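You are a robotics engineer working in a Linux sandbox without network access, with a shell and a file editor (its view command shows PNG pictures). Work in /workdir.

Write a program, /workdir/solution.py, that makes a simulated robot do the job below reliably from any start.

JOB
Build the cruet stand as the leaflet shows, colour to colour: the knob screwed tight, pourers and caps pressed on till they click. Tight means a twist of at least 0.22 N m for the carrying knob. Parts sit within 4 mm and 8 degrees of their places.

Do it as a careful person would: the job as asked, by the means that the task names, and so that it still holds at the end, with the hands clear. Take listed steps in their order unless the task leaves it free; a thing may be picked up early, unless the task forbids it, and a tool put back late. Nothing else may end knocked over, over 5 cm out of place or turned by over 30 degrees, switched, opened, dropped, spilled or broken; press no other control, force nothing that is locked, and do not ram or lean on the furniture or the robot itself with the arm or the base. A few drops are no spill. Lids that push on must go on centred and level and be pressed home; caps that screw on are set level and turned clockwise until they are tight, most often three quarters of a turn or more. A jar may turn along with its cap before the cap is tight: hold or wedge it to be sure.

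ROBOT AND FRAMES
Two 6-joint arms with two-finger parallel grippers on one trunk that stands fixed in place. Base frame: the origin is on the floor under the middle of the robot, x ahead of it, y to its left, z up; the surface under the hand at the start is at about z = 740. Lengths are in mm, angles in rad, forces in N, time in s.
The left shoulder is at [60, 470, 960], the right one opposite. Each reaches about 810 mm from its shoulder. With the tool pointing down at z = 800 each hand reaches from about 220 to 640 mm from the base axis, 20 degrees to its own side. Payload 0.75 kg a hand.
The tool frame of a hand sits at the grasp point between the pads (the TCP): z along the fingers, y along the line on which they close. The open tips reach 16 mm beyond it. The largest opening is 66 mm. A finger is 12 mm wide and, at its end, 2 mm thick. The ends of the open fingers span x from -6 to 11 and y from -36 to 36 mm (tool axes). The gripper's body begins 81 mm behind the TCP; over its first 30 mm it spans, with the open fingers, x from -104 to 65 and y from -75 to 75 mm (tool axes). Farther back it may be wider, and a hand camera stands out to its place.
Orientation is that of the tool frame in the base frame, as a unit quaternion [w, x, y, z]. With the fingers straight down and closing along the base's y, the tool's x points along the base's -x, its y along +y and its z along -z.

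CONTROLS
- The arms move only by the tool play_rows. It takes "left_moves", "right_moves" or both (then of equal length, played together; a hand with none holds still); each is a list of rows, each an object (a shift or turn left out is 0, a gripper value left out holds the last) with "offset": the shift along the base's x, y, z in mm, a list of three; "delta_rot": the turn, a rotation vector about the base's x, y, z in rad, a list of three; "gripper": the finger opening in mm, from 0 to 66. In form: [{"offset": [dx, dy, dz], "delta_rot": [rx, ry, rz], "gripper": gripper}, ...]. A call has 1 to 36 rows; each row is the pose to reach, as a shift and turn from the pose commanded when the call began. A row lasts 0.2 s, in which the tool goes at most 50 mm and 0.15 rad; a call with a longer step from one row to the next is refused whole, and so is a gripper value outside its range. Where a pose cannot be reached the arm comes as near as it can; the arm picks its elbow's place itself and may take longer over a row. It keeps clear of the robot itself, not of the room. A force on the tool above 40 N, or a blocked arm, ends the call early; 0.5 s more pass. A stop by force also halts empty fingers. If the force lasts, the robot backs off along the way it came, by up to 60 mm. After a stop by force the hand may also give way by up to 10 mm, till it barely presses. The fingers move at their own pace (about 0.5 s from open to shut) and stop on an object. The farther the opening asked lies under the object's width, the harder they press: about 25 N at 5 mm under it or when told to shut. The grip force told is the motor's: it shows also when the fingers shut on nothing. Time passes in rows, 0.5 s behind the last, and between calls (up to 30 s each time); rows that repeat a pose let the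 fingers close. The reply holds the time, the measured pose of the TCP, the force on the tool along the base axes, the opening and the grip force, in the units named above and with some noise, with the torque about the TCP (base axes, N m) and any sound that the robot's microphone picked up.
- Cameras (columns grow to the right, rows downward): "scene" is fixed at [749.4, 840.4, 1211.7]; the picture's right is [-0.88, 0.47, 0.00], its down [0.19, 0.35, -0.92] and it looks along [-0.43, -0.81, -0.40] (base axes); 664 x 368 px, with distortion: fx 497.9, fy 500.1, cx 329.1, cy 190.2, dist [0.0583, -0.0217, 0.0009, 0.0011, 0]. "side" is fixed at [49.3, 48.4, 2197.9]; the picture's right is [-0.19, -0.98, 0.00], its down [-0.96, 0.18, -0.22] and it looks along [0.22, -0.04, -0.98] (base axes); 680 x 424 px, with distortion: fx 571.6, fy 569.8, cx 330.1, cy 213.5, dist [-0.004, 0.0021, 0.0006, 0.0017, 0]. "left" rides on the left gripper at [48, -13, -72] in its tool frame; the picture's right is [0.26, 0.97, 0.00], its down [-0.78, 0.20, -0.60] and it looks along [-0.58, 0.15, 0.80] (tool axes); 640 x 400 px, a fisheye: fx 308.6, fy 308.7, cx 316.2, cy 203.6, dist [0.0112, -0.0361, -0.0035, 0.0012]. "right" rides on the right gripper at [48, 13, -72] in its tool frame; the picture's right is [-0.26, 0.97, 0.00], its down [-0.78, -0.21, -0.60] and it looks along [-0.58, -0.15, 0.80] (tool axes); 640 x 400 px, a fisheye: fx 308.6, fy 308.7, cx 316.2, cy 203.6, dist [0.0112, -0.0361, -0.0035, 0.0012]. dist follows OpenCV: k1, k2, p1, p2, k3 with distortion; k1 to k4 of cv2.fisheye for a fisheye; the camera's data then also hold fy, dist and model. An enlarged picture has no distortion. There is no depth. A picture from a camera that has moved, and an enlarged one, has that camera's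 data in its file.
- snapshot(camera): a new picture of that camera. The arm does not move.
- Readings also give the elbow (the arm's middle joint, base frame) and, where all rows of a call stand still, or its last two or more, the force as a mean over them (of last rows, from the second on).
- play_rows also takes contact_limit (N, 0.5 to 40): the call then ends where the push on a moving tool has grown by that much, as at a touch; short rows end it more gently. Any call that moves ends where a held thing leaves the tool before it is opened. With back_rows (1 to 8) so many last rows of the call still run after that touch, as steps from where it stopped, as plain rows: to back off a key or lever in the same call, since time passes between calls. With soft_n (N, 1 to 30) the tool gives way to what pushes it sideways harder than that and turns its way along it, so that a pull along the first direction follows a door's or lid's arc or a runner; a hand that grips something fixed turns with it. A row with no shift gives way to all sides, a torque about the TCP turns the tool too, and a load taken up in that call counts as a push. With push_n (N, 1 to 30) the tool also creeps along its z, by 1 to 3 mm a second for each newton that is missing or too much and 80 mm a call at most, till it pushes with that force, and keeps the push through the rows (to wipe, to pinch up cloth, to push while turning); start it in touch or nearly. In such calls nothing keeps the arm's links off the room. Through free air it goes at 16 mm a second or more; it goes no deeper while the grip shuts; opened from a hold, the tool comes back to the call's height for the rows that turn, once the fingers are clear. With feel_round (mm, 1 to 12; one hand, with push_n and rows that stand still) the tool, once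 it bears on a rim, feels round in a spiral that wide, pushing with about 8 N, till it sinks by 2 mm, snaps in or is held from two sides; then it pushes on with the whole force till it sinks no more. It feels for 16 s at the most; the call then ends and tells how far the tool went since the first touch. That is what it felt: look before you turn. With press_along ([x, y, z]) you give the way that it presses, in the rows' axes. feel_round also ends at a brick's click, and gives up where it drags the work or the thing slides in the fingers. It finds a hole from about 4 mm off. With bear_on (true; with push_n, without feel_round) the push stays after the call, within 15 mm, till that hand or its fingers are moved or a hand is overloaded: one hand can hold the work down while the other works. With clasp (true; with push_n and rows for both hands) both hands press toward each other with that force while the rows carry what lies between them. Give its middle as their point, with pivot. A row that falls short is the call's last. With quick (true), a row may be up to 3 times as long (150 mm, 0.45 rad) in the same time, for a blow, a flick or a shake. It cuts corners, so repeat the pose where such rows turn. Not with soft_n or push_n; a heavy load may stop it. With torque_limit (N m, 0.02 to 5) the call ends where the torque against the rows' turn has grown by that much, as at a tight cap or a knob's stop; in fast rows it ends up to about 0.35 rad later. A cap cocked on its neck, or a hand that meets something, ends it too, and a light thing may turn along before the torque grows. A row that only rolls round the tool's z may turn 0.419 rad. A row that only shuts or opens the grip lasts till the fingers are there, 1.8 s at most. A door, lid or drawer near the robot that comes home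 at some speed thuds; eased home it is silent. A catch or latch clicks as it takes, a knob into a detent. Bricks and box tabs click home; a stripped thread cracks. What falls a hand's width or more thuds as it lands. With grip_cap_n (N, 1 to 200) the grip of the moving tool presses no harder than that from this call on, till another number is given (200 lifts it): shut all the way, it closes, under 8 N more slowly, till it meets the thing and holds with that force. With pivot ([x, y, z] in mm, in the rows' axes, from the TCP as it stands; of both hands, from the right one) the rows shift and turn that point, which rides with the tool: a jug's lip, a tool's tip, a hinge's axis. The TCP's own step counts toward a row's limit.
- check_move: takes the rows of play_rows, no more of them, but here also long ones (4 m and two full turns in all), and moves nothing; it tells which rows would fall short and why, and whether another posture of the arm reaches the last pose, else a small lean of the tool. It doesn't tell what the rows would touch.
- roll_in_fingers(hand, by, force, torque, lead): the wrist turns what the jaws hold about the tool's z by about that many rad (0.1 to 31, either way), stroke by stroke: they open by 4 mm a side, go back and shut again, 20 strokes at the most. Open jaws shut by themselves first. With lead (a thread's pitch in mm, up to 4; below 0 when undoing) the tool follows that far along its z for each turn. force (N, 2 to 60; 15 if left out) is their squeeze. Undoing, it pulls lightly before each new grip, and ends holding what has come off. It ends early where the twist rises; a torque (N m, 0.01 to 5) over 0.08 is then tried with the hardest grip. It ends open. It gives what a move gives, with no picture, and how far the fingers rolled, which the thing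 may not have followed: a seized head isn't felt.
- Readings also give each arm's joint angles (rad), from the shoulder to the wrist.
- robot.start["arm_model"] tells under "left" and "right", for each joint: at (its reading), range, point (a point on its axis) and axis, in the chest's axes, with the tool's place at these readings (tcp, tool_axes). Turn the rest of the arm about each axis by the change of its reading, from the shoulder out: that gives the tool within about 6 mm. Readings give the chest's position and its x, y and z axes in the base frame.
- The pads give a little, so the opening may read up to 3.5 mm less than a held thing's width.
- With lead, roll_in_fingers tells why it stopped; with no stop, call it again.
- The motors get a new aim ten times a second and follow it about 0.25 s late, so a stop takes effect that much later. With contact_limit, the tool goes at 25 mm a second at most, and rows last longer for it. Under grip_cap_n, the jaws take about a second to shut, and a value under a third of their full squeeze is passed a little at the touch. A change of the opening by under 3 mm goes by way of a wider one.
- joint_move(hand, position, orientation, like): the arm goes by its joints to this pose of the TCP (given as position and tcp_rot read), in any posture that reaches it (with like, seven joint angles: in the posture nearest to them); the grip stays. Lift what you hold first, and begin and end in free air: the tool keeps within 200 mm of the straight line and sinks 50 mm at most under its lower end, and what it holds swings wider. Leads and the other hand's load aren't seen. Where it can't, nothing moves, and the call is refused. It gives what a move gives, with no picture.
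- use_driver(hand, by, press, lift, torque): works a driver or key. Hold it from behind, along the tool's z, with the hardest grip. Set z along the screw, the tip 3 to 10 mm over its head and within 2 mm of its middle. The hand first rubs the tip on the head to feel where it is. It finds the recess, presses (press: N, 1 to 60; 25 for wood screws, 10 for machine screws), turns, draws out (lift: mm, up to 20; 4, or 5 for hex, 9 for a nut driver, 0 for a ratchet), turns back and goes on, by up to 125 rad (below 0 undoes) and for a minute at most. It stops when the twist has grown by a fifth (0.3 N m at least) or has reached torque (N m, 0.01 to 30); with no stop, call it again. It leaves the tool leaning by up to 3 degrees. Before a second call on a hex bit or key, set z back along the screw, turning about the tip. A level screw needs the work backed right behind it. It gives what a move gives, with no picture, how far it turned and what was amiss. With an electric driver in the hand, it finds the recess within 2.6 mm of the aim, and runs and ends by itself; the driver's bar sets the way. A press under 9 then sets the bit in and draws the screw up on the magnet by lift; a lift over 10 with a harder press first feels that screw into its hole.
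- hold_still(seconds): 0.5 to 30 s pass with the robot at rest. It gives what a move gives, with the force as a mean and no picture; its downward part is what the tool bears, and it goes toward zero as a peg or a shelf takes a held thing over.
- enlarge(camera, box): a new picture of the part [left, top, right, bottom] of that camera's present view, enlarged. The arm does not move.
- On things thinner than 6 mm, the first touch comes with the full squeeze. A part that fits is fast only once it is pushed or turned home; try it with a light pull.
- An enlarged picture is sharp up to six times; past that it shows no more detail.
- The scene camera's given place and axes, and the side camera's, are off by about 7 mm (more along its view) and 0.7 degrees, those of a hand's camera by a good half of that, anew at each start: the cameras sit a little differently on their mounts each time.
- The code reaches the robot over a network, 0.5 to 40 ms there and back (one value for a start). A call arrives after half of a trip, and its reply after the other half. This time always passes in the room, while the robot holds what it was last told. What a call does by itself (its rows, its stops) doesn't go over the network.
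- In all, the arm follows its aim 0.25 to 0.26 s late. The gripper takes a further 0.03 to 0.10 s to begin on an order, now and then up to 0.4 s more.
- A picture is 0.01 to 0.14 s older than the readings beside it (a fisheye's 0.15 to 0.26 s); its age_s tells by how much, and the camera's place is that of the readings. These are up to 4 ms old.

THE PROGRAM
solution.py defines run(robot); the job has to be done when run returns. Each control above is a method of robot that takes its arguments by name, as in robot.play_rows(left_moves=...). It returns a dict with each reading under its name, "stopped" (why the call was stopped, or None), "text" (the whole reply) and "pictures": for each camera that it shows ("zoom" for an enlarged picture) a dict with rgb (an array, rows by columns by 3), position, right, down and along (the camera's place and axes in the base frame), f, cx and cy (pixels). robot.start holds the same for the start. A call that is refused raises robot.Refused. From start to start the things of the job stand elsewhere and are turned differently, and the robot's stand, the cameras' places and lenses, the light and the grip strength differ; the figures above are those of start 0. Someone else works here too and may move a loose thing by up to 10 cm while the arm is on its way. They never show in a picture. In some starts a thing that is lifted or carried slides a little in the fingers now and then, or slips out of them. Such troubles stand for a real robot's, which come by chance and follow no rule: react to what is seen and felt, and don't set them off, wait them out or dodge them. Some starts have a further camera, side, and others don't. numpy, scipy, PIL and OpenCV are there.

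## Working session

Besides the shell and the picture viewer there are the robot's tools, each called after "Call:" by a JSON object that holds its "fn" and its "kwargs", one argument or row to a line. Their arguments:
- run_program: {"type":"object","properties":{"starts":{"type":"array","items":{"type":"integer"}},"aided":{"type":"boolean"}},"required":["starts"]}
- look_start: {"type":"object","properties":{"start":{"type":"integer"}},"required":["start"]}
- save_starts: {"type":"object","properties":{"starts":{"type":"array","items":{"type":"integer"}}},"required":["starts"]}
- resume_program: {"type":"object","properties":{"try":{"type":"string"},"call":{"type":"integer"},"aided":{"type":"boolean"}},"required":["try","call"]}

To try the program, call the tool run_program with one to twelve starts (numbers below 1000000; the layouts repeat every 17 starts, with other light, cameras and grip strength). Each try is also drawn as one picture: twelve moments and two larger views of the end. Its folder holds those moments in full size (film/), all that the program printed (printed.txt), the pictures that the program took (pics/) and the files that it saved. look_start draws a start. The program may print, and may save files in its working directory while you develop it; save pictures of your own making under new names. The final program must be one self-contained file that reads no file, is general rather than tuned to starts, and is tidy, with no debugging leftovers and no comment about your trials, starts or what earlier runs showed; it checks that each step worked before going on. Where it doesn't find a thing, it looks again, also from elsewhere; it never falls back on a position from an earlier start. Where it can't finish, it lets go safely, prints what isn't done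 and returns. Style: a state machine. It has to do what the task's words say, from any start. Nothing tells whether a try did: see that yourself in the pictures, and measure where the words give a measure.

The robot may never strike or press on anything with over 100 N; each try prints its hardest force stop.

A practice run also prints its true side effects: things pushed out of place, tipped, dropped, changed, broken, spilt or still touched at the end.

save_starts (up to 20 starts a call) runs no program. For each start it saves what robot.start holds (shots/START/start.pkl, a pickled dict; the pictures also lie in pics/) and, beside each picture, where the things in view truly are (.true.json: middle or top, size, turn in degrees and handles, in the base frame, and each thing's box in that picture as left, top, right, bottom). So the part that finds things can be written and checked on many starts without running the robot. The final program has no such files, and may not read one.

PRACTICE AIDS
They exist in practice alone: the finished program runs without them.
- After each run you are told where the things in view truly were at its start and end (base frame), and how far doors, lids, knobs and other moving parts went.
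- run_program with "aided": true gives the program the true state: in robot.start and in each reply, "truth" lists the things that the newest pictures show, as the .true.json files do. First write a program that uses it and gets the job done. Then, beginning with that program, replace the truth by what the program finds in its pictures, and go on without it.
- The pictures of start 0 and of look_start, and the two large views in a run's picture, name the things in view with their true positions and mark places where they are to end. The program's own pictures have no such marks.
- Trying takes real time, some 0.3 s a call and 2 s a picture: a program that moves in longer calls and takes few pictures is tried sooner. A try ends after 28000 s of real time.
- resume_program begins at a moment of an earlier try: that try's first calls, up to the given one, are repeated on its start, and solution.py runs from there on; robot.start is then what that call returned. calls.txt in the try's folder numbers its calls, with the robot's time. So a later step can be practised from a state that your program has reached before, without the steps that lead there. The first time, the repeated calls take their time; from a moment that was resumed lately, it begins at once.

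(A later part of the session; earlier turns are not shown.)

```bash
cd /workdir && cat src/a_head.py src/f_scene.py
```

```text
"""Builds the cruet stand with two arms, by the pictures of the two hand cameras."""

import itertools
import re
from contextlib import suppress
from dataclasses import dataclass, replace
from enum import Enum, auto
from functools import cached_property, lru_cache

import cv2
import numpy as np
from scipy import fft, ndimage, sparse
from scipy.spatial import ConvexHull, cKDTree
from scipy.spatial.transform import Rotation

# --------------------------------------------------------------------------- geometry

TABLE_Z = 740.0
UP = np.array([0.0, 0.0, 1.0])


def dot(a, b):
    return np.einsum("...i,...i->...", a, b)


def norm(v):
    return np.sqrt(dot(v, v))


def unit(v):
    return v / (norm(v)[..., None] + 1e-12)


def cross(a, b):
    a, b, next_, last = np.asarray(a), np.asarray(b), (1, 2, 0), (2, 0, 1)
    return a.take(next_, -1) * b.take(last, -1) - a.take(last, -1) * b.take(next_, -1)


def rot_x(a):
    c, s = np.cos(a), np.sin(a)
    return np.array([[1, 0, 0], [0, c, -s], [0, s, c]])


def rot_y(a):
    c, s = np.cos(a), np.sin(a)
    return np.array([[c, 0, s], [0, 1, 0], [-s, 0, c]])


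def rot_z(a):
    c, s = np.cos(a), np.sin(a)
    return np.array([[c, -s, 0], [s, c, 0], [0, 0, 1]])


def rot_of(vector):
    return cv2.Rodrigues(np.array(vector, float))[0]


def vector_of(rot):
    return Rotation.from_matrix(rot).as_rotvec()


def rot_between(a, b):
    """The smallest turn that takes the direction a to the direction b."""
    axis = cross(a, b)
    if norm(axis) < 1e-9:
        return np.eye(3) if np.dot(a, b) > 0 else rot_x(np.pi)
    return rot_of(unit(axis) * np.arctan2(norm(axis), np.dot(a, b)))


def angle_between(a, b):
    return np.arctan2(norm(cross(a, b)), np.dot(a, b))


def frame(position=(0, 0, 0), rot=None):
    pose = np.eye(4)
    pose[:3, 3] = position
    if rot is not None:
        pose[:3, :3] = rot
    return pose


def inverse(pose):
    return frame(-pose[:3, 3] @ pose[:3, :3], pose[:3, :3].T)


def apply(pose, points):
    return np.asarray(points) @ pose[:3, :3].T + pose[:3, 3]


def shifted(pose, offset):
    return frame(pose[:3, 3] + offset, pose[:3, :3])


def turned(pose, rot, about):
    """The pose after a turn (base axes) about a point."""
    return frame(about + rot @ (pose[:3, 3] - about), rot @ pose[:3, :3])


def skew(v):
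    """Cross-product matrices of a stack of vectors."""
    return cross(np.eye(3), v[..., None, :])


def ring(radius, z, count):
    a = (np.arange(count) + 0.5) * 2 * np.pi / count
    return np.c_[radius * np.cos(a), radius * np.sin(a), np.full(count, float(z))]


class Scene:
    """Everything on the table, as last seen."""

    def __init__(self, views, points):
        evidence = Evidence(views)
        self.near_edge, self.right_edge = evidence.table_edges()
        self.leaflet = find_leaflet(views, points)
        self.table, deck, wall = [Body([Block.box(*sides)], frame()) for sides in (
            [(self.near_edge, 1000), (-900, 900), (600, TABLE_Z)],
            [(-300, 190), (-900, 900), (600, 836)],
            [(-300, 1000), (-1000, self.right_edge - 15), (600, 1600)])]
        self.fixtures = [self.leaflet, deck, wall]
        self.stand = Part("stand")
        self.parts = [self.stand, *[Part("cruet", colour) for colour in COLOURS[::-1]],
                      Part("column"), Part("knob"), *[Part("pourer", colour) for colour in COLOURS],
                      Part("guard"), Part("collar"), Part("washer"),
                      *[Part("cap", colour) for colour in COLOURS]]
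        self.trays = []
        self.find_trays(evidence)
        self.find(self.parts, evidence)

    def part(self, kind, colour=None):
        return next(p for p in self.parts if (p.kind, p.colour) == (kind, colour))

    def others(self, *parts):
        return [p for p in self.parts if p.pose is not None and p not in parts]

    @property
    def floors(self):
        return [self.table, *[Body(tray.pieces[:1], tray.pose) for tray in self.trays]]

    def ground(self, places):
        """The height of the table or tray under each place; infinite off the table."""
        heights = np.full(len(places), TABLE_Z)
        for tray in self.trays:
            local = apply(inverse(tray.pose), places)
            heights[(abs(local[:, :2]) < tray.bounds[1][:2]).all(1)] += TRAY_HEIGHT
        off = (places[:, 0] < self.near_edge) | (abs(places[:, 1] - self.right_edge - 595) > 595)
        off |= self.leaflet.pieces[0].distance(apply(inverse(self.leaflet.pose), places) * [1, 1, 0] + UP) < 0
        return np.where(off, np.inf, heights)

    def lies_flat(self, part):
        return part.height < 4 and abs(part.foot[2] - self.ground(part.foot[None])[0]) < 3

    def find_trays(self, evidence):
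        trays = []
        for _, pose in evidence.flat_poses(Part("tray"), TABLE_Z, TRAY_HEIGHT, np.arange(-0.4, 0.41, 0.02), 2, 270):
            shade = np.median([view.sample(view.project(apply(pose, ring(60, 8, 12)))[0][None], 2) * view.arm.gain
                               for view in best_views(evidence.views, Part("tray", None, pose), [], 4)])
            trays.append((shade, pose))
        trays.sort(key=lambda entry: entry[0])
        self.trays = [Part("tray", colour, pose) for colour, (_, pose) in zip(("grey", "white"), trays)]
        for tray in self.trays:
            settle(tray, best_views(evidence.views, tray, [], 6), [], 5)

    def confirm(self, part, evidence):
        """Whether the part is where it was, as far as these views can tell."""
        trial = part.at(part.pose)
        views = best_views(evidence.views, trial, self.others(part), 7)
        if len(views) < 3:
            return True
        settle(trial, views, self.others(part), 5)
        if trial.match > SURE:
            part.pose = trial.pose
        return trial.match > SURE

    def find(self, parts, evidence):
        """Search the whole table for these parts. One that isn't found is left without a pose."""
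        for part in parts:
            part.pose = None
        for known in self.others():
            evidence.explain(known)
        for part in parts:
            screens = self.others(part)
            self.take_likeliest(part, evidence, screens)
            if part.pose is None:
                continue
            if part.kind not in ("stand", "guard") and (part.match < SURE or part.axis[2] < 0.999):
                improve(part, look_alikes(part), lambda: settle(
                    part, best_views(evidence.views, part, screens, 7), screens, 9))
            if part.kind in ("column", "collar", "washer") and part.axis[2] < 0:
                part.pose = reversed_pose(part)
            evidence.explain(part)

    def take_likeliest(self, part, evidence, screens):
        if part.kind == "guard":
            poses = [found for z in (TABLE_Z, TABLE_Z + TRAY_HEIGHT) for found in
                     evidence.flat_poses(part, z, 3, np.arange(0, np.pi / 2, 0.035), 3, 30)]
        else:
            poses = [found for lift in ((0, 8) if part.kind == "washer" else (0,)) for found in
                     evidence.coloured_poses(part, lambda places: self.ground(places) + lift, 20)]
        best = 0.15
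        part.dbg = []  # DEV
        for score, pose in sorted(poses, key=lambda entry: -entry[0]):
            trial = part.at(pose)
            settle(trial, best_views(evidence.views, trial, screens, 7), screens, 9)
            if part.kind != "guard":
                score = evidence.colour_score(part, trial.pose[:3, :3], trial.foot[None])[0]
            merit = trial.match * np.sqrt(max(score, 0))
            part.dbg.append((round(float(score), 2), round(float(trial.match), 2), trial.middle.round(), round(float(trial.axis[2]), 2)))  # DEV
            if merit > best:
                best, part.pose, part.match = merit, trial.pose, trial.match
                if trial.match > SURE and trial.axis[2] > 0.999:
                    break
```

```bash
cd /workdir && cat src/g_plan.py
```

```text
# --------------------------------------------------------------------------- planning

# Where a part may be gripped: the height along its axis and its width there, the best first.
GRIPS = {"cruet": [(64, 48), (112, 24)], "column": [(93, 20), (60, 20)], "guard": [(11, 21), (15, 21)],
         "collar": [(9, 26)], "washer": [(2, 24), (7, 24)], "knob": [(56, 34)],
         "pourer": [(23, 27)], "cap": [(11.5, 14)]}
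LEANS = np.radians(np.r_[-150:0:15, 0:30:10, 30:85:6, 90:151:10])
SPINS = np.radians(np.arange(0, 360, 10))
QUARTERS = np.arange(4) * np.pi / 2
SWEEP_STEP = 0.07
KNOB_HEAD, KNOB_FOOT = 58, 15  # the heights above its place at which the knob is turned
AWKWARD = 5.0  # the cost beyond which putting a part down in between is considered
FLOOR_GAP, PASSING_GAP = 1.3, 22.0
PICK_OPENING, RELEASE_OPENING, STROKE_OPENING = 11, 7, 16  # beyond the part's width


@dataclass(eq=False)
class Step:
    """A part and its place on another; it is guided for the last `entry` mm of its way down."""

    part: Part
    base: Body
    spot: np.ndarray
    entry: float
    begun: bool = False  # the part is on its place
    fastened: bool = False  # it has clicked or is tight
    done: bool = False

    @property
    def goal(self):
        return self.base.pose @ self.spot

    @property
    def most_drop(self):
        """How far the part may be left to slide down the rod by itself."""
        slides = self.entry and self.part.kind in ("column", "guard", "collar", "washer")
        return min(self.entry - 7, 40) if slides else 2


def leaflet_steps(scene):
    part, stand = scene.part, scene.stand
    on_rod = {"column": DECK_Z, "guard": 121, "collar": 137, "washer": 149, "knob": 151}
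    return [*[Step(part("cruet", c), stand, frame((*SEAT_SPOTS[c], SEAT_Z)), 12) for c in COLOURS],
            *[Step(part(kind), stand, frame(z * UP), ROD_TOP - z) for kind, z in on_rod.items()],
            *[Step(part("pourer", c), part("cruet", c), frame(109 * UP), 16) for c in COLOURS],
            *[Step(part("cap", c), part("pourer", c), frame(44 * UP), 12) for c in COLOURS]]


@dataclass
class Stance:
    """A pose of a hand, and how awkward it is."""

    cost: float = np.inf
    arm: Arm = None
    tool: np.ndarray = None
    width: float = 0.0
    lift: float = 0.0  # by which the hand stays above the proper hold

    def __lt__(self, other):
        return self.cost < other.cost

    def __bool__(self):
        return bool(np.isfinite(self.cost))


@lru_cache(maxsize=None)
def holds_of(arm, kind):
    """Stances in a part's own frame that grip it and keep the rest of the hand off it."""
    part, holds = Part(kind, COLOURS[0], frame()), []
    spins = np.radians(np.arange(0, 90, 7.5)) if kind == "guard" else [0]
    for (rank, (height, width)), lean, spin in itertools.product(enumerate(GRIPS[kind]), LEANS, spins):
        rot = tool_rot(spin, lean)
        tool = frame(height * UP - rot @ PAD, rot)
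        if part.gap(apply(tool, hand_skin(arm.side, width + 4)), 2) > 0.9:
            holds.append(Stance(0.6 * rank + 0.3 * abs(lean - 0.8), arm, tool, width))
    return holds


def resting_turns(kind, may_lie):
    """The ways in which a part may be turned when it is put down."""
    rots = [rot_z(yaw) for yaw in (QUARTERS / 4 if kind == "guard" else [0])]
    if may_lie and kind not in ("guard", "washer", "collar"):
        tilt = 1.2 if kind == "pourer" else np.pi / 2
        rots += [rot_z(yaw) @ rot_y(tilt) for yaw in np.radians([90, 135, 180, 225, 270])]
    return rots


def strain_cost(q):
    """Grows as the elbow or the wrist comes near to being straight."""
    return 0.12 / (q[2] - 0.38) + 0.06 / (q[4] - 0.15) + 0.05 * (abs(q[3]) + abs(q[5]))


class Planner:
    """Chooses poses and ways for the hands that keep clear of the scene."""

    def __init__(self, rig, scene):
        self.rig, self.scene = rig, scene
        self.last_sight = UP
        self.shunned = []  # lines of sight after which something went wrong
        self.failed_grips = []  # tool poses

    def shun_last_sight(self):
        self.shunned.append(self.last_sight)

    def space(self, without=(), extra=(), floors=True):
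        """The free space; what the hands hold is left out."""
        scene, held = self.scene, [arm.held for arm in self.rig.arms]
        fittings = [Body(tray.pieces[1:], tray.pose) for tray in scene.trays]
        return Space([*scene.others(*without, *held), *scene.fixtures, *fittings, *extra,
                      *(scene.floors if floors else ())])

    def limbs(self, arm, q, opening=None):
        """An arm's hand and forearm in a posture, as bodies."""
        elbow, wrist, _, tool = arm.chain(q)
        return [Body(finger_blocks(round(opening or arm.opening)) + palm_blocks(arm.side), tool),
                Body([FOREARM_BLOCK], frame(wrist, rot_between(UP, elbow - wrist)))]

    def other_limbs(self, arm):
        """The other arm, with what it holds."""
        other = self.rig.other(arm)
        return self.limbs(other, other.q) + ([other.held] if other.held else [])

    def skin(self, arm, q, opening):
        """Points on the hand and the forearm."""
        elbow, wrist, _, tool = arm.chain(q)
        return np.vstack([apply(tool, hand_skin(arm.side, round(min(opening, OPEN)))),
                          wrist + FOREARM_SKIN @ rot_between(UP, elbow - wrist).T])

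    def stance(self, hold, part, play, space, rise, most_lift, lift_cost, drawback=lambda tool: 0):
        """The best side from which to hold a part so; the hand may be lifted for room, and must be able to rise."""
        best, floors, arm, opening = Stance(), Space(self.scene.floors), hold.arm, hold.width + play
        tools = [part.pose @ frame(rot=rot_z(spin)) @ hold.tool
                 for spin in (QUARTERS if part.kind == "guard" else SPINS)]
        reachable = [(q, tool) for tool in tools if (q := arm.ik(tool)) is not None]
        for q, tool in sorted(reachable, key=lambda entry: strain_cost(entry[0])):
            above = arm.ik(shifted(tool, rise * UP))
            if above is None:
                continue
            cost = max(strain_cost(q), strain_cost(above))
            if cost + 0.5 > best.cost:
                continue
            points = self.skin(arm, q, opening)
            low = points[points[:, 2] < TABLE_Z + 12]
            lifts = [lift for lift in np.r_[0:5.1:0.5, 8:41:4] if lift <= max(most_lift, 0)]
            lifts = list(itertools.dropwhile(
                lambda lift: len(low) and floors.gap(low + lift * UP, 2) < FLOOR_GAP, lifts))
            for lift in lifts[:1] + [lift for lift in lifts[1:] if lift % 4 == 0 and most_lift > 5]:
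                gap = space.gap(points + lift * UP, 10)
                total = cost + lift * lift_cost + 5 / gap if gap > 1.2 else np.inf
                if total < best.cost and all(space.gap(points + (lift + z) * UP, 2) > 1.2 for z in (12, 25, 45)):
                    lifted = shifted(tool, lift * UP)
                    best = min(best, Stance(total + drawback(lifted), arm, lifted, hold.width, lift))
                if cost + lift * lift_cost + 0.5 > best.cost:
                    break
        return best

    def picking(self, part, pose, hold, space):
        """The stance that picks a part up; only steep fingers get a firm hold of one that lies flat."""
        def drawback(tool):
            """Something else between the fingers, a weight beside them, and like grips that have failed."""
            pinched = -space.gap(apply(tool, hand_skin(hold.arm.side, hold.width + 2)), 0)
            leverage = WEIGHTS.get(part.kind, 0) * norm((apply(tool, PAD) - part.middle)[:2])
            changes = [pose_change(tool, failed) for failed in self.failed_grips]
            failures = sum(norm(shift) < 15 and norm(turn) < 0.5 for shift, turn in changes)
            return 1.5 * pinched + 0.05 * leverage + 2 * failures

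        part = part.at(pose)
        stance = self.stance(hold, part, PICK_OPENING, space, 45, 5, 0.08, drawback)
        if stance and self.scene.lies_flat(part):
            stance.cost += 5 * angle_between(stance.tool[:3, 2], -UP) ** 3
        return stance

    def placing(self, step, hold, space):
        """The stance that puts a part on; it costs more if a tilt in the fingers could not be made up for."""
        stance = self.stance(hold, step.part.at(step.goal), RELEASE_OPENING, space, step.entry + 26,
                             step.most_drop, 0.02)
        for tilt in (-0.15, 0.15) if stance else ():
            stance.cost += 0.4 * (hold.arm.ik(shifted(stance.tool, step.entry * UP) @ frame(rot=rot_y(tilt))) is None)
        return stance

    def rated_holds(self, part, rate, arms=None):
        """The holds for which rate(hold) finds a stance, with its cost added, the best first."""
        holds = [replace(hold, cost=hold.cost + rate(hold).cost)
                 for arm in arms or self.rig.arms for hold in holds_of(arm, part.kind)]
        return sorted(filter(None, holds))

    def best_hold(self, part, pose, holds, space):
        """The hold that costs least, together with picking the part up from this pose."""
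        best = Stance()
        for hold in itertools.takewhile(lambda hold: hold.cost + 0.7 < best.cost, holds):
            best = min(best, replace(hold, cost=hold.cost + self.picking(part, pose, hold, space).cost))
        return best

    def resting_poses(self, part, rots):
        """Poses, turned like these, in which the part could be put down on roomy, level spots."""
        scene, space = self.scene, self.space([part], floors=False)
        spots = np.array(list(itertools.product(np.arange(scene.near_edge + 45, 600, 25),
                                                np.arange(-450, 451, 25), [0.0])))
        spots[:, 2] = scene.ground(spots)
        for rot in rots:
            skin = part.skin[::4] @ rot.T
            origin = -np.r_[skin.mean(0)[:2], (part.skin @ rot[2]).min()]
            sole = (skin + origin)[skin[:, 2] + origin[2] < 3]
            sole = (sole[:, None] + ring(14, 0, 6)).reshape(-1, 3)
            room = np.array([space.gap(skin + origin + spot, 44) - 0.01 * norm(abs(spot[:2]) - [420, 150])
                             if (scene.ground(sole + spot) == spot[2]).all() and np.isfinite(spot[2]) else 0
                             for spot in spots])
            for _ in range(8 if len(rots) == 1 else 4):
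                spot = spots[room.argmax()]
                if room.max() > 12:
                    yield frame(spot + origin, rot)
                room[norm(spots - spot) < 90] = 0

    def transfer(self, step, in_the_way):
        """How to pick the part up, and the move to make: the step itself, or one that leads to it."""
        part, space, later = step.part, self.space([step.part]), self.space([step.part], in_the_way)
        if in_the_way:
            wanted, hold = self.rated_holds(part, lambda hold: Stance(0)), Stance()
        else:
            wanted = self.rated_holds(part, lambda hold: self.placing(step, hold, space))
            hold = self.best_hold(part, part.pose, wanted, space)
        if hold.cost > AWKWARD:
            pickable = self.rated_holds(part, lambda hold: self.picking(part, part.pose, hold, space))
            for pose in self.resting_poses(part, resting_turns(part.kind, part.axis[2] < 0.7)):
                first = self.best_hold(part, pose, pickable, later)
                if first:
                    first.cost += min(self.best_hold(part, pose, wanted, later).cost, 20 + norm(pose[:2, 3]))
                    if first < hold:
                        hold, step = first, Step(part, self.scene.table, pose, 0)
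        if not hold:
            raise Setback(f"no hand can take hold of the {part}")
        return self.picking(part, part.pose, hold, space), step

    def putting_down(self, part, hold):
        """The stance and the move by which a held part is put on the table: upright, lying, or as it hangs."""
        space = self.space()
        hanging = [tool_rot(-0.6 * hold.arm.side, lean) @ hold.tool[:3, :3].T for lean in (0.1, 0.6)]
        for rots in (resting_turns(part.kind, False), resting_turns(part.kind, True), hanging):
            options = [(self.picking(part, pose, hold, space), Step(part, self.scene.table, pose, 0))
                       for pose in self.resting_poses(part, rots)]
            if any(stance for stance, _ in options):
                return min(options, key=lambda option: option[0].cost)
        raise Blocked(f"there is no room to put the {part} down")

    def pressing(self, step, arms=None):
        """A stance that grips a part on its place."""
        space = self.space([step.part])
        for hold in self.rated_holds(step.part, lambda hold: self.placing(step, hold, space), arms):
            return self.placing(step, hold, space)
        raise Blocked(f"no hand can get at the {step.part}")

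    def sweep(self, stance, axis, space):
        """Joint angles that swing a stance clockwise round an upright axis, as far either way as there is room."""
        def postures(angles):
            for angle in angles:
                q = stance.arm.ik(turned(stance.tool, rot_z(angle), axis))
                if q is None or space.gap(self.skin(stance.arm, q, stance.width + STROKE_OPENING), 8) < 8:
                    return
                yield q

        angles = np.arange(0.5, 30) * SWEEP_STEP
        return [*postures(angles)][::-1], [*postures(-angles)]

    def on_knob(self, arm, axis, height, lean):
        """A stance with the pads so high above the knob's place, and the wrist straight in plan."""
        rot = tool_rot(np.arctan2(*(axis - arm.shoulder)[1::-1]), lean)
        return Stance(0, arm, frame(axis + height * UP - rot @ PAD, rot), GRIPS["knob"][0][1])

    def screwing(self, step, arms=None):
        """The stance on the knob's head that allows the longest strokes."""
        best, space, axis = Stance(), self.space([step.part]), step.goal[:3, 3]
        for arm, lean in itertools.product(arms or self.rig.arms, np.radians(np.arange(30, 73, 6))):
            stance = self.on_knob(arm, axis, KNOB_HEAD, lean)
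            length = sum(map(len, self.sweep(stance, axis, space)))
            if length > 4:
                best = min(best, replace(stance, cost=8 * lean - length))
        if not best:
            raise Blocked("no hand has room to turn the knob")
        return best

    def twisting(self, step):
        """Short strokes for a hand on the knob's foot and one on its head; for that one alone if room is lacking."""
        def strokes(arm, height, leans):
            for lean, swing in itertools.product(np.radians(leans), np.arange(-1.2, 1.3, 0.3)):
                stance = self.on_knob(arm, axis, height, lean)
                stroke = [arm.ik(turned(stance.tool, rot_z(swing - k * SWEEP_STEP), axis)) for k in range(-2, 3)]
                if all(q is not None for q in stroke):
                    shaft, points = self.shaft(arm, stroke[0], (30, 60, 90)), self.skin(arm, stroke[2], opening)
                    if len(shaft) == 4 and space.gap(points, 10) == 10:
                        yield max(map(strain_cost, stroke + shaft)), arm, stroke

        opening = GRIPS["knob"][0][1] + STROKE_OPENING
        space, axis = self.space([step.part]), step.goal[:3, 3]
        feet, heads = [[stroke for arm in self.rig.arms for stroke in strokes(arm, height, leans)]
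                       for height, leans in ((KNOB_FOOT, (52, 60, 70)), (KNOB_HEAD, (36, 48, 60)))]
        if not heads:
            raise Blocked("no hand has room to twist the knob")
        pairs = [(foot, head) for foot in feet for head in heads if foot[1] is not head[1]]
        for (_, lower, low), (_, upper, high) in sorted(pairs, key=lambda pair: pair[0][0] + pair[1][0]):
            (hand, forearm), points = self.limbs(lower, low[2], opening), self.skin(upper, high[2], opening)
            if hand.gap(points) > 12 and min(forearm.gap(points), Body(hand.pieces[2:], hand.pose).gap(points)) > 30:
                return {lower: low, upper: high}
        return dict([min(heads, key=lambda head: head[0])[1:]])

    def next_step(self, steps, passes):
        """The step to take up, after passing over so many that are equally due.

        A part that could not be reached once the cruets stand comes first, with what will be in its way.
        """
        stand, built = self.scene.stand, {}
        for step in steps:
            built[step.part] = step.part.at(built.get(step.base, stand).pose @ step.spot)
        waiting = [step for step in steps if not step.done]
        for step in waiting if waiting[0].part.kind == "cruet" else ():
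            part, before = step.part, list(built.values())[:steps.index(step)]
            if part.kind != "cruet" and part.pose is not None and norm(part.middle - stand.foot) < 200:
                holds = self.rated_holds(part, lambda hold: Stance(0))
                if self.best_hold(part, part.pose, holds, self.space([part], before)).cost > AWKWARD and not passes:
                    return step, before
        kind = waiting[0].part.kind
        shoulder = self.rig.arms[kind != "cruet"].shoulder
        due = sorted((step for step in waiting if step.part.kind == kind),
                     key=lambda step: -norm(step.goal[:3, 3] - shoulder))
        return due[int(passes) % len(due)], []

    def viewpoint(self, arm, focus, probes, distances, merit, extra=(), lane=()):
        """A pose from which the hand's camera sees the probes; merit(sight) rates its direction.

        The pose leaves the other arm room to go through the postures of the lane.
        """
        options, mount = [], arm.mount
        for heading, lean, distance in itertools.product(SPINS[::2], (0.15, 0.45, 0.75, 0.95), distances):
            rot = tool_rot(heading, lean)
            sight = rot @ mount[:3, :3] @ unit(np.array([0, -0.27, 1]))
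            tool = frame(focus - distance * sight - rot @ mount[:3, 3], rot)
            q = arm.ik(tool)
            if q is not None:
                worth = merit(sight) * np.sqrt(distances[0] / distance)
                worth /= 1 + 0.5 * strain_cost(q) + 0.12 * norm(q - arm.q)
                worth *= np.prod([min(1, 0.3 + 1.5 * norm(sight - other)) for other in self.shunned])
                options.append((worth, q, tool))
        best, space = Stance(), self.space(extra=extra)
        room = Space(space.bodies + [body for q in lane for body in self.limbs(self.rig.other(arm), q)])
        target = Body([Lathe(tube(0, 20, -20, 20), None)], frame(focus))
        for worth, q, tool in sorted(options, key=lambda option: -option[0]):
            if -worth > best.cost:
                break
            if room.gap(self.skin(arm, q, OPEN), 30) == 30:
                eye, seen = apply(tool, mount[:3, 3]), np.ones(len(probes), bool)
                for body in space.bodies:
                    if body.may_hide(target, eye) and body.gap(probes, 1) == 1:
                        seen &= ~body.hides(probes, eye)
                best = min(best, Stance(-worth * (0.05 + seen.mean() ** 2) / 1.05, arm, tool))
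        if not best:
            raise Blocked(f"the {arm.name} hand finds no place to look from")
        self.last_sight = unit(focus - apply(best.tool, mount[:3, 3]))
        return best

    def crowded(self, arm, goal):
        """Whether the other arm is near to this one's way."""
        def bones(arm, q):
            elbow, wrist, _, tool = arm.chain(q)
            return np.vstack([np.linspace(elbow, wrist, 4), np.linspace(wrist, tool[:3, 3], 4)])

        other = self.rig.other(arm)
        own = np.vstack([bones(arm, q) for q in np.linspace(arm.q, goal, 4)[1:]])
        return norm(own[:, None] - bones(other, other.q)).min() < 190

    def shaft(self, arm, q, rises):
        """Joint angles straight above these, as far as the arm gets."""
        steps = (arm.ik(shifted(arm.fk(q), rise * UP), lenient=True) for rise in rises)
        return [q, *itertools.takewhile(lambda step: step is not None, steps)]

    def crossing(self, arm, begin, end):
        """Joint angles from one posture to another; a held part stays level where the wrist allows it."""
        length = norm(arm.fk(begin)[:3, 3] - arm.fk(end)[:3, 3]) + 100 * norm(begin - end)
        direct = np.linspace(begin, end, 2 + int(length / 20))
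        if not arm.held:
            return direct
        first, turn = arm.fk(begin)[:3, :3], pose_change(arm.fk(begin), arm.fk(end))[1]
        level = []
        for share, q in zip(np.linspace(0, 1, len(direct)), direct):
            rot = rot_of(share * turn) @ first
            level.append(arm.ik(frame(arm.chain(q)[1] + HAND_LENGTH * rot[:, 2], rot), lenient=True))
        level = np.array([begin, *(q for q in level if q is not None), end])
        level[:, 4] = np.maximum(level[:, 4], min(0.5, max(begin[4], end[4])))
        level = np.vstack([begin, level[2:-2], end])
        steps = norm(np.diff(level, axis=0))
        if steps.sum() > 1.6 * norm(end - begin) + 0.3:
            return direct
        return np.vstack([np.linspace(a, b, 2 + int(step / 0.15))[1:] for a, b, step in zip(level, level[1:], steps)])

    def route(self, arm, goal, opening, limbs):
        """Legs of joint angles to a goal: up, across and down, as low as leaves room beside the other arm's limbs."""
        def shaft(q):
            straight = self.shaft(arm, q, range(20, 400, 20))
            raised = (straight[-1] - [0, 0.035 * k, 0, 0, 0, 0] for k in range(1, 20 - len(straight)))
            return straight + [step for step in raised if step[1] > 0]

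        def gap(q, space):
            points = self.skin(arm, q, opening)
            if arm.held:
                points = np.vstack([points, apply(arm.fk(q) @ arm.grip, arm.held.skin[::3])])
            return space.gap(points, PASSING_GAP)

        space, overhead = self.space(extra=limbs), Space([*limbs, self.scene.leaflet])
        shafts = [[q, *itertools.takewhile(lambda q: gap(q, overhead) > 12, shaft(q)[1:])] for q in (arm.q, goal)]
        heights = np.array([arm.tool[2, 3], arm.fk(goal)[2, 3]])
        best, best_gap = None, 5.0
        for z in np.arange(heights.min(), 1160, 20):
            up, down = [own[:1 + max(0, round((z - height) / 20))] for own, height in zip(shafts, heights)]
            across = self.crossing(arm, up[-1], down[-1])
            least = PASSING_GAP
            for q in [across[-1], *across]:
                least = min(least, gap(q, space))
                if least <= best_gap:
                    break
            else:
                best, best_gap = [up, across, down[::-1]], least
                if least == PASSING_GAP:
                    break
        if best is None:
            raise Blocked(f"no free way for the {arm.name} arm")
        return best
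```

```bash
cd /workdir && sed -n 1,340p src/h_job.py
```

```text
# --------------------------------------------------------------------------- the job

IN_HAND = np.array([4, 4, 6, 0.1, 0.1, 0.05])
LEVEL = np.array([4, 4, 6, 0.002, 0.002, 0.05])
STANDING, LYING = np.array([3, 3, 0.4, 0.002, 0.002, 0.05]), np.array([2, 2, 0.4, 0.05, 0.05, 0.05])
FIXED = np.array([2, 2, 0.01, 0.002, 0.002, 0.01])
PRESSED = ("pourer", "cap")
SEEN = 0.3  # the least match of a thing that is where it is thought to be
MOST_SETBACKS = 12  # for one part
PITCH, NEARLY_HOME = 1.25, 1.5  # of the thread
SEATED_TWIST, TIGHT_TWIST, AMPLE_TWIST = 0.2, 0.22, 0.34  # N m


class State(Enum):
    SURVEY = auto()
    SEARCH = auto()
    CHOOSE = auto()
    LOOK = auto()
    REACH = auto()
    GRASP = auto()
    SET_DOWN = auto()
    CARRY = auto()
    ALIGN = auto()
    INSERT = auto()
    PRESS = auto()
    START_THREAD = auto()
    SCREW = auto()
    TIGHTEN = auto()
    RELEASE = auto()
    COME_BACK = auto()
    CHECK = auto()
    INSPECT = auto()
    RECOVER = auto()
    RECOVER_HOLD = auto()
    GIVE_UP = auto()
    END = auto()


class Lost(Setback):
    """A thing is not where it was thought to be."""

    def __init__(self, body):
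        super().__init__(f"the {body} is not to be seen")
        self.body = body


class Job:
    """The state machine. Each state is a method of the same name that returns the next state."""

    def __init__(self, robot):
        self.rig = Rig(robot)
        self.state = State.SURVEY
        self.scene = self.planner = None
        self.steps = []
        self.step = self.part = None  # the step of the leaflet in hand, and its part
        self.move = None  # that step, or one that puts the part down in between
        self.arm = self.rig.arms[0]
        self.pick = self.place = None  # stances of the hand
        self.in_the_way = []  # what will have been built when a part that is moved early is needed
        self.views = []
        self.trouble = self.interrupted = None  # the last setback, and the state that it broke off
        self.setbacks = self.searches = self.doubts = self.inspections = 0

    def run(self):
        while self.state is not State.END:
            DEV.state(self)  # DEV
            try:
                self.state = getattr(self, self.state.name.lower())()
            except Setback as trouble:
                print(f"Setback: {trouble}")
                DEV.log("SETBACK", trouble)  # DEV
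                self.trouble, self.interrupted, self.state = trouble, self.state, State.RECOVER

    # ----- moving

    def joints(self, arm, tool):
        q = arm.ik(tool, lenient=True)
        if q is None:
            raise Blocked(f"the {arm.name} arm cannot reach that far")
        return q

    def travel(self, arm, tool, opening=None):
        q = self.joints(arm, tool)
        if norm(q - arm.q) > 0.03 or opening is not None and abs(opening - arm.opening) > 2:
            widest = max(arm.opening, opening or 0)
            self.rig.glide(arm, self.planner.route(arm, q, widest, self.planner.other_limbs(arm)), grip=opening)

    def park(self, arm):
        if norm(posture(arm, PARKED) - arm.q) > 0.1:
            self.travel(arm, arm.fk(posture(arm, PARKED)))

    def park_both(self):
        for arm in sorted(self.rig.arms, key=lambda arm: -arm.tool[2, 3]):
            self.park(arm)

    def go_alone(self, arm, tool, opening=None):
        """Travel; the other arm is parked first if it is in the way."""
        if not self.planner.crowded(arm, self.joints(arm, tool)):
            with suppress(Blocked):
                return self.travel(arm, tool, opening)
        self.park(self.rig.other(arm))
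        return self.travel(arm, tool, opening)

    def lift(self, arm, rise):
        """Raise the hand by so much, or as far as the arm goes straight up."""
        self.rig.glide(arm, [self.planner.shaft(arm, arm.q, np.arange(5, rise + 1, 5))], GENTLE)

    def nearest_arm(self, point):
        return min(self.rig.arms, key=lambda arm: (bool(arm.held), norm(point - arm.shoulder)))

    def let_go(self):
        self.arm.held = None
        self.rig.relax(self.arm)
        self.rig.set_fingers(max(self.pick.width, self.arm.opening) + RELEASE_OPENING, self.arm)

    def hold(self):
        """The hand's present stance in the frame of the part."""
        return Stance(0, self.arm, inverse(self.arm.grip), self.pick.width)

    def tool_for(self, height):
        """The tool pose that holds the part square to its place, this far above it."""
        goal, grip = self.move.goal, self.arm.grip
        rot = (self.place.tool @ grip)[:3, :3]
        rot = rot_between(rot[:, 2], goal[:3, 2]) @ rot
        if self.part.kind == "guard":
            rot = max((goal[:3, :3] @ rot_z(spin) for spin in QUARTERS), key=lambda r: r[:, 0] @ rot[:, 0])
        return frame(goal[:3, 3] + height * UP, rot) @ inverse(grip)

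    def miss(self):
        """From the part's foot to its place."""
        return self.move.goal[:3, 3] - self.part.foot

    def height(self):
        return -self.miss()[2]

    def touch_force(self):
        """The upward force that tells a sinking hand that it has met something; friction makes up the rest."""
        return np.clip(self.arm.force[2], 3, 7) + 4

    def lower_to(self, height, most_lag=11, most_force=20):
        """Go down in short steps that also correct sideways. Tells whether the part got that low."""
        aimed = self.height()
        while self.height() > height + 1 and self.height() - aimed < most_lag and self.arm.force[2] < most_force:
            step = min(3.5, self.height() - height + 1)
            self.rig.steer(self.arm, self.part.foot, np.r_[self.miss()[:2], -step])
            aimed -= step
            DEV.log("lower", height, "aimed", aimed, self.miss(), self.rig.reply[self.arm.name + "_force"])  # DEV
        return self.height() <= height + 1

    def close_on_part(self, tool):
        """Ease the open fingers down to this pose, or until they touch, and shut them without bearing down."""
        rig, arm = self.rig, self.arm
        rig.slide(arm, shifted(tool, 9 * UP))
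        limit = self.touch_force()
        for _ in range(7):
            miss = apply(tool, PAD) - apply(arm.tool, PAD)
            DEV.log("grasp miss", miss)  # DEV
            if miss[2] > -0.7 or arm.force[2] > limit:
                break
            rig.steer(arm, apply(arm.tool, PAD), np.r_[miss[:2], max(miss[2], -4)])
        if arm.force[2] > limit - 2:
            rig.relax(arm)
        self.take_hold()

    def take_hold(self):
        arm, part = self.arm, self.part
        self.rig.set_fingers(0, arm)
        DEV.log("closed", arm.opening, arm.grip_force, self.pick.width)  # DEV
        if abs(arm.opening + PAD_GIVE - self.pick.width) > 3.5:
            raise Setback(f"the fingers missed the {part}")
        arm.take(part)

    def feel_hold(self):
        """Take a part that has slipped to hang from where it is as wide as the fingers now stand apart."""
        arm, part = self.arm, self.part
        self.move, self.pick.width = self.step, round(arm.opening + PAD_GIVE)
        levels = np.arange(np.clip(apply(inverse(arm.grip), PAD)[2], 0, part.height), part.height + 1)
        widths = np.array([2 * norm(part.skin[abs(part.skin[:, 2] - level) < 3, :2]).max() for level in levels])
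        misfits = abs(widths - self.pick.width)
        foot = apply(arm.tool, PAD) - np.median(levels[misfits < misfits.min() + 1]) * UP
        part.pose = frame(foot, upright(part)[:3, :3])
        arm.take(part)
        DEV.log("felt", arm.opening, apply(inverse(arm.grip), PAD))  # DEV

    def stroke(self, tool):
        """The parts of a clockwise stroke round the rod before and after this tool pose."""
        space = self.planner.space([self.part], self.planner.other_limbs(self.arm))
        back, forth = self.planner.sweep(Stance(0, self.arm, tool, self.pick.width), self.step.goal[:3, 3], space)
        if not back + forth:
            raise Blocked("the hand has no room to turn the knob")
        return back, forth

    def hold_afresh(self, stroke, index):
        """Open the fingers, swing them round the knob to this posture of a stroke, and shut them."""
        arm, now = self.arm, norm(stroke - self.arm.q).argmin()
        if arm.held:
            arm.held = None
            self.rig.set_fingers(self.pick.width + STROKE_OPENING, arm)
        self.rig.glide(arm, [stroke[now:index + 1] or stroke[index:now + 1][::-1]])
        self.part.pose = self.step.goal
        self.take_hold()

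    # ----- looking

    def fit_part(self, spreads, views, starts, rare_starts=()):
        """Fit the part, and what else is named, from several poses. Returns the cameras' shifts."""
        part, screens = self.part, self.scene.others(*spreads)
        before = {body: body.pose for body in spreads if body is not part}
        logged = [body.pose for body in spreads]  # DEV

        def adjust(reach=7):
            for body, pose in before.items():
                body.pose = pose
            return fit(spreads, views, screens, reach, 0.6)

        adjust(4)
        improve(part, starts, adjust, 0.75, 0.05)
        improve(part, rare_starts, adjust, 0.5, 0.05)
        shifts = adjust(4)
        DEV.look(None, views, list(spreads), screens, shifts, logged)  # DEV
        return shifts

    def expect(self, body, match):
        if match < SEEN - 0.03 * min(self.searches, 3):
            raise Lost(body)

    def both_views(self):
        """Close-ups of the part and the mouth of its place, by the working hand and by the other."""
        arm, part = self.arm, self.part
        mouth = self.step.goal[:3, 3] + min(self.step.entry, self.height() + part.height) * UP
        size = {"cruet": 75, "guard": 85, "column": 55}.get(part.kind, 38)
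        middle = (part.foot + mouth) / 2
        return [self.rig.close_up(arm, (middle + part.middle) / 2, min(size, 55)),
                self.rig.close_up(self.rig.other(arm), middle, size)]

    def fit_at_place(self, views, starts, rare_starts):
        """Fit the part and what bears it, in the terms of the first view's arm."""
        part, base = self.part, self.step.base
        spreads = {part: LEVEL if part.kind == "washer" else IN_HAND, base: FIXED}
        if part.kind in ("washer", "knob"):
            spreads[self.scene.part("collar")] = FIXED
        shifts = self.fit_part(spreads, views, starts, rare_starts)
        for body in spreads:
            body.pose = shifted(body.pose, -shifts[0])

    def measure(self):
        """Find how the part sits in the fingers, and where its place is."""
        arm, part = self.arm, self.part
        views = self.both_views()
        slid = [shifted(part.pose, rise * UP) for rise in (0, -7, 5, -14, -22, -32)]
        swung = [turned(pose, rot_of(angle * arm.tool[:3, 1]), apply(arm.tool, PAD))
                 for angle in (0.3, -0.3, 0.7, -0.7, 1.1, -1.1) for pose in slid[:2]]
        self.fit_at_place(views, slid[:3], slid[3:] + swung)
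        if part.match < SEEN:
            raise Setback(f"the {part} cannot be made out in the fingers")
        arm.grip = inverse(arm.tool) @ part.pose

    def follow_stand(self):
        for step in self.steps:
            if step.begun:
                step.part.pose = step.goal

    def watch(self, hover, strokes=()):
        """Bring the other hand's camera to where it sees the place past this tool pose, and look at the stand."""
        rig, planner, arm, stand = self.rig, self.planner, self.arm, self.scene.stand
        watcher, mouth = rig.other(arm), self.step.goal[:3, 3] + self.step.entry * UP
        own_sight, goal = unit(mouth - (hover @ arm.mount)[:3, 3]), self.joints(arm, hover)
        lane = np.vstack([*planner.route(arm, goal, arm.opening, []), *strokes])[::3]
        probes = mouth + np.vstack([ring(6, z, 6) for z in (0, 13, 20)])
        stance = planner.viewpoint(watcher, mouth, probes, (190, 240, 300),
                                   lambda sight: 0.2 + norm(cross(sight, own_sight)),
                                   planner.limbs(arm, arm.q) + planner.limbs(arm, goal), lane)
        DEV.log("watch", DEV.desc(stance))  # DEV
        self.travel(watcher, stance.tool, OPEN)
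        view = rig.close_up(watcher, stand.foot + 50 * UP, 115)
        seen = stand.at(stand.pose)
        fit({seen: UPRIGHT}, [view], self.scene.others(stand), 6, 0.1)
        DEV.look("stand", [view], [seen], self.scene.others(stand), None, [stand.pose])  # DEV
        self.expect(stand, seen.match)
        stand.pose = upright(seen)
        self.follow_stand()

    def look_round(self, arm, go):
        """Wide views of the arm's half of the table; go(q) takes the arm to each posture."""
        views = []
        for row in SURVEY:
            with suppress(Blocked):
                go(posture(arm, row))
                views.append(self.rig.picture(arm, WIDE_BOX))
        go(posture(arm, PARKED))
        return views

    def look_closer(self, centre):
        """Wide views into the corners round a place."""
        views = []
        for spot in np.r_[centre[:2], TABLE_Z] + ring(125, 15, 5) @ rot_z(self.searches):
            arm = self.nearest_arm(spot)
            with suppress(Blocked):
                self.park(self.rig.other(arm))
                stance = self.planner.viewpoint(arm, spot, spot + ring(25, 0, 8), (300, 360), lambda sight: -sight[2])
                self.travel(arm, stance.tool, OPEN)
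                views.append(self.rig.picture(arm, WIDE_BOX))
        return views

    # ----- states

    def survey(self):
        """Look at the whole table, work out the arms' errors from that, and find everything."""
        rig, views = self.rig, []
        for arm in rig.arms:
            rig.swing(arm, posture(arm, PARKED))
        for arm in rig.arms:
            views += self.look_round(arm, lambda q: rig.swing(arm, q))
        points = calibrate(rig.arms, views)
        for arm in rig.arms:
            arm.gain = TABLE_COLOUR / Evidence([v for v in views if v.arm is arm]).table_colour()
        self.scene = Scene(views, points)
        DEV.survey(self, views, points)  # DEV
        self.planner = Planner(rig, self.scene)
        self.steps = leaflet_steps(self.scene)
        return State.CHOOSE

    def search(self):
        """Look the table over again, and find what has moved or is missing."""
        rig, scene, views = self.rig, self.scene, []
        self.park_both()
        for arm in rig.arms:
            if not arm.held:
                views += self.look_round(arm, lambda q: self.travel(arm, arm.fk(q), OPEN))
        for body in (self.part, scene.stand) if self.searches else ():
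            if body and body.pose is not None:
                views += self.look_closer(body.middle)
        self.searches += 1
        evidence = Evidence(views)
        if not self.arm.held:
            scene.find_trays(evidence)
        if scene.stand.pose is None or not scene.confirm(scene.stand, evidence):
            for step in self.steps:
                if step.begun:
                    step.part.pose = None
```

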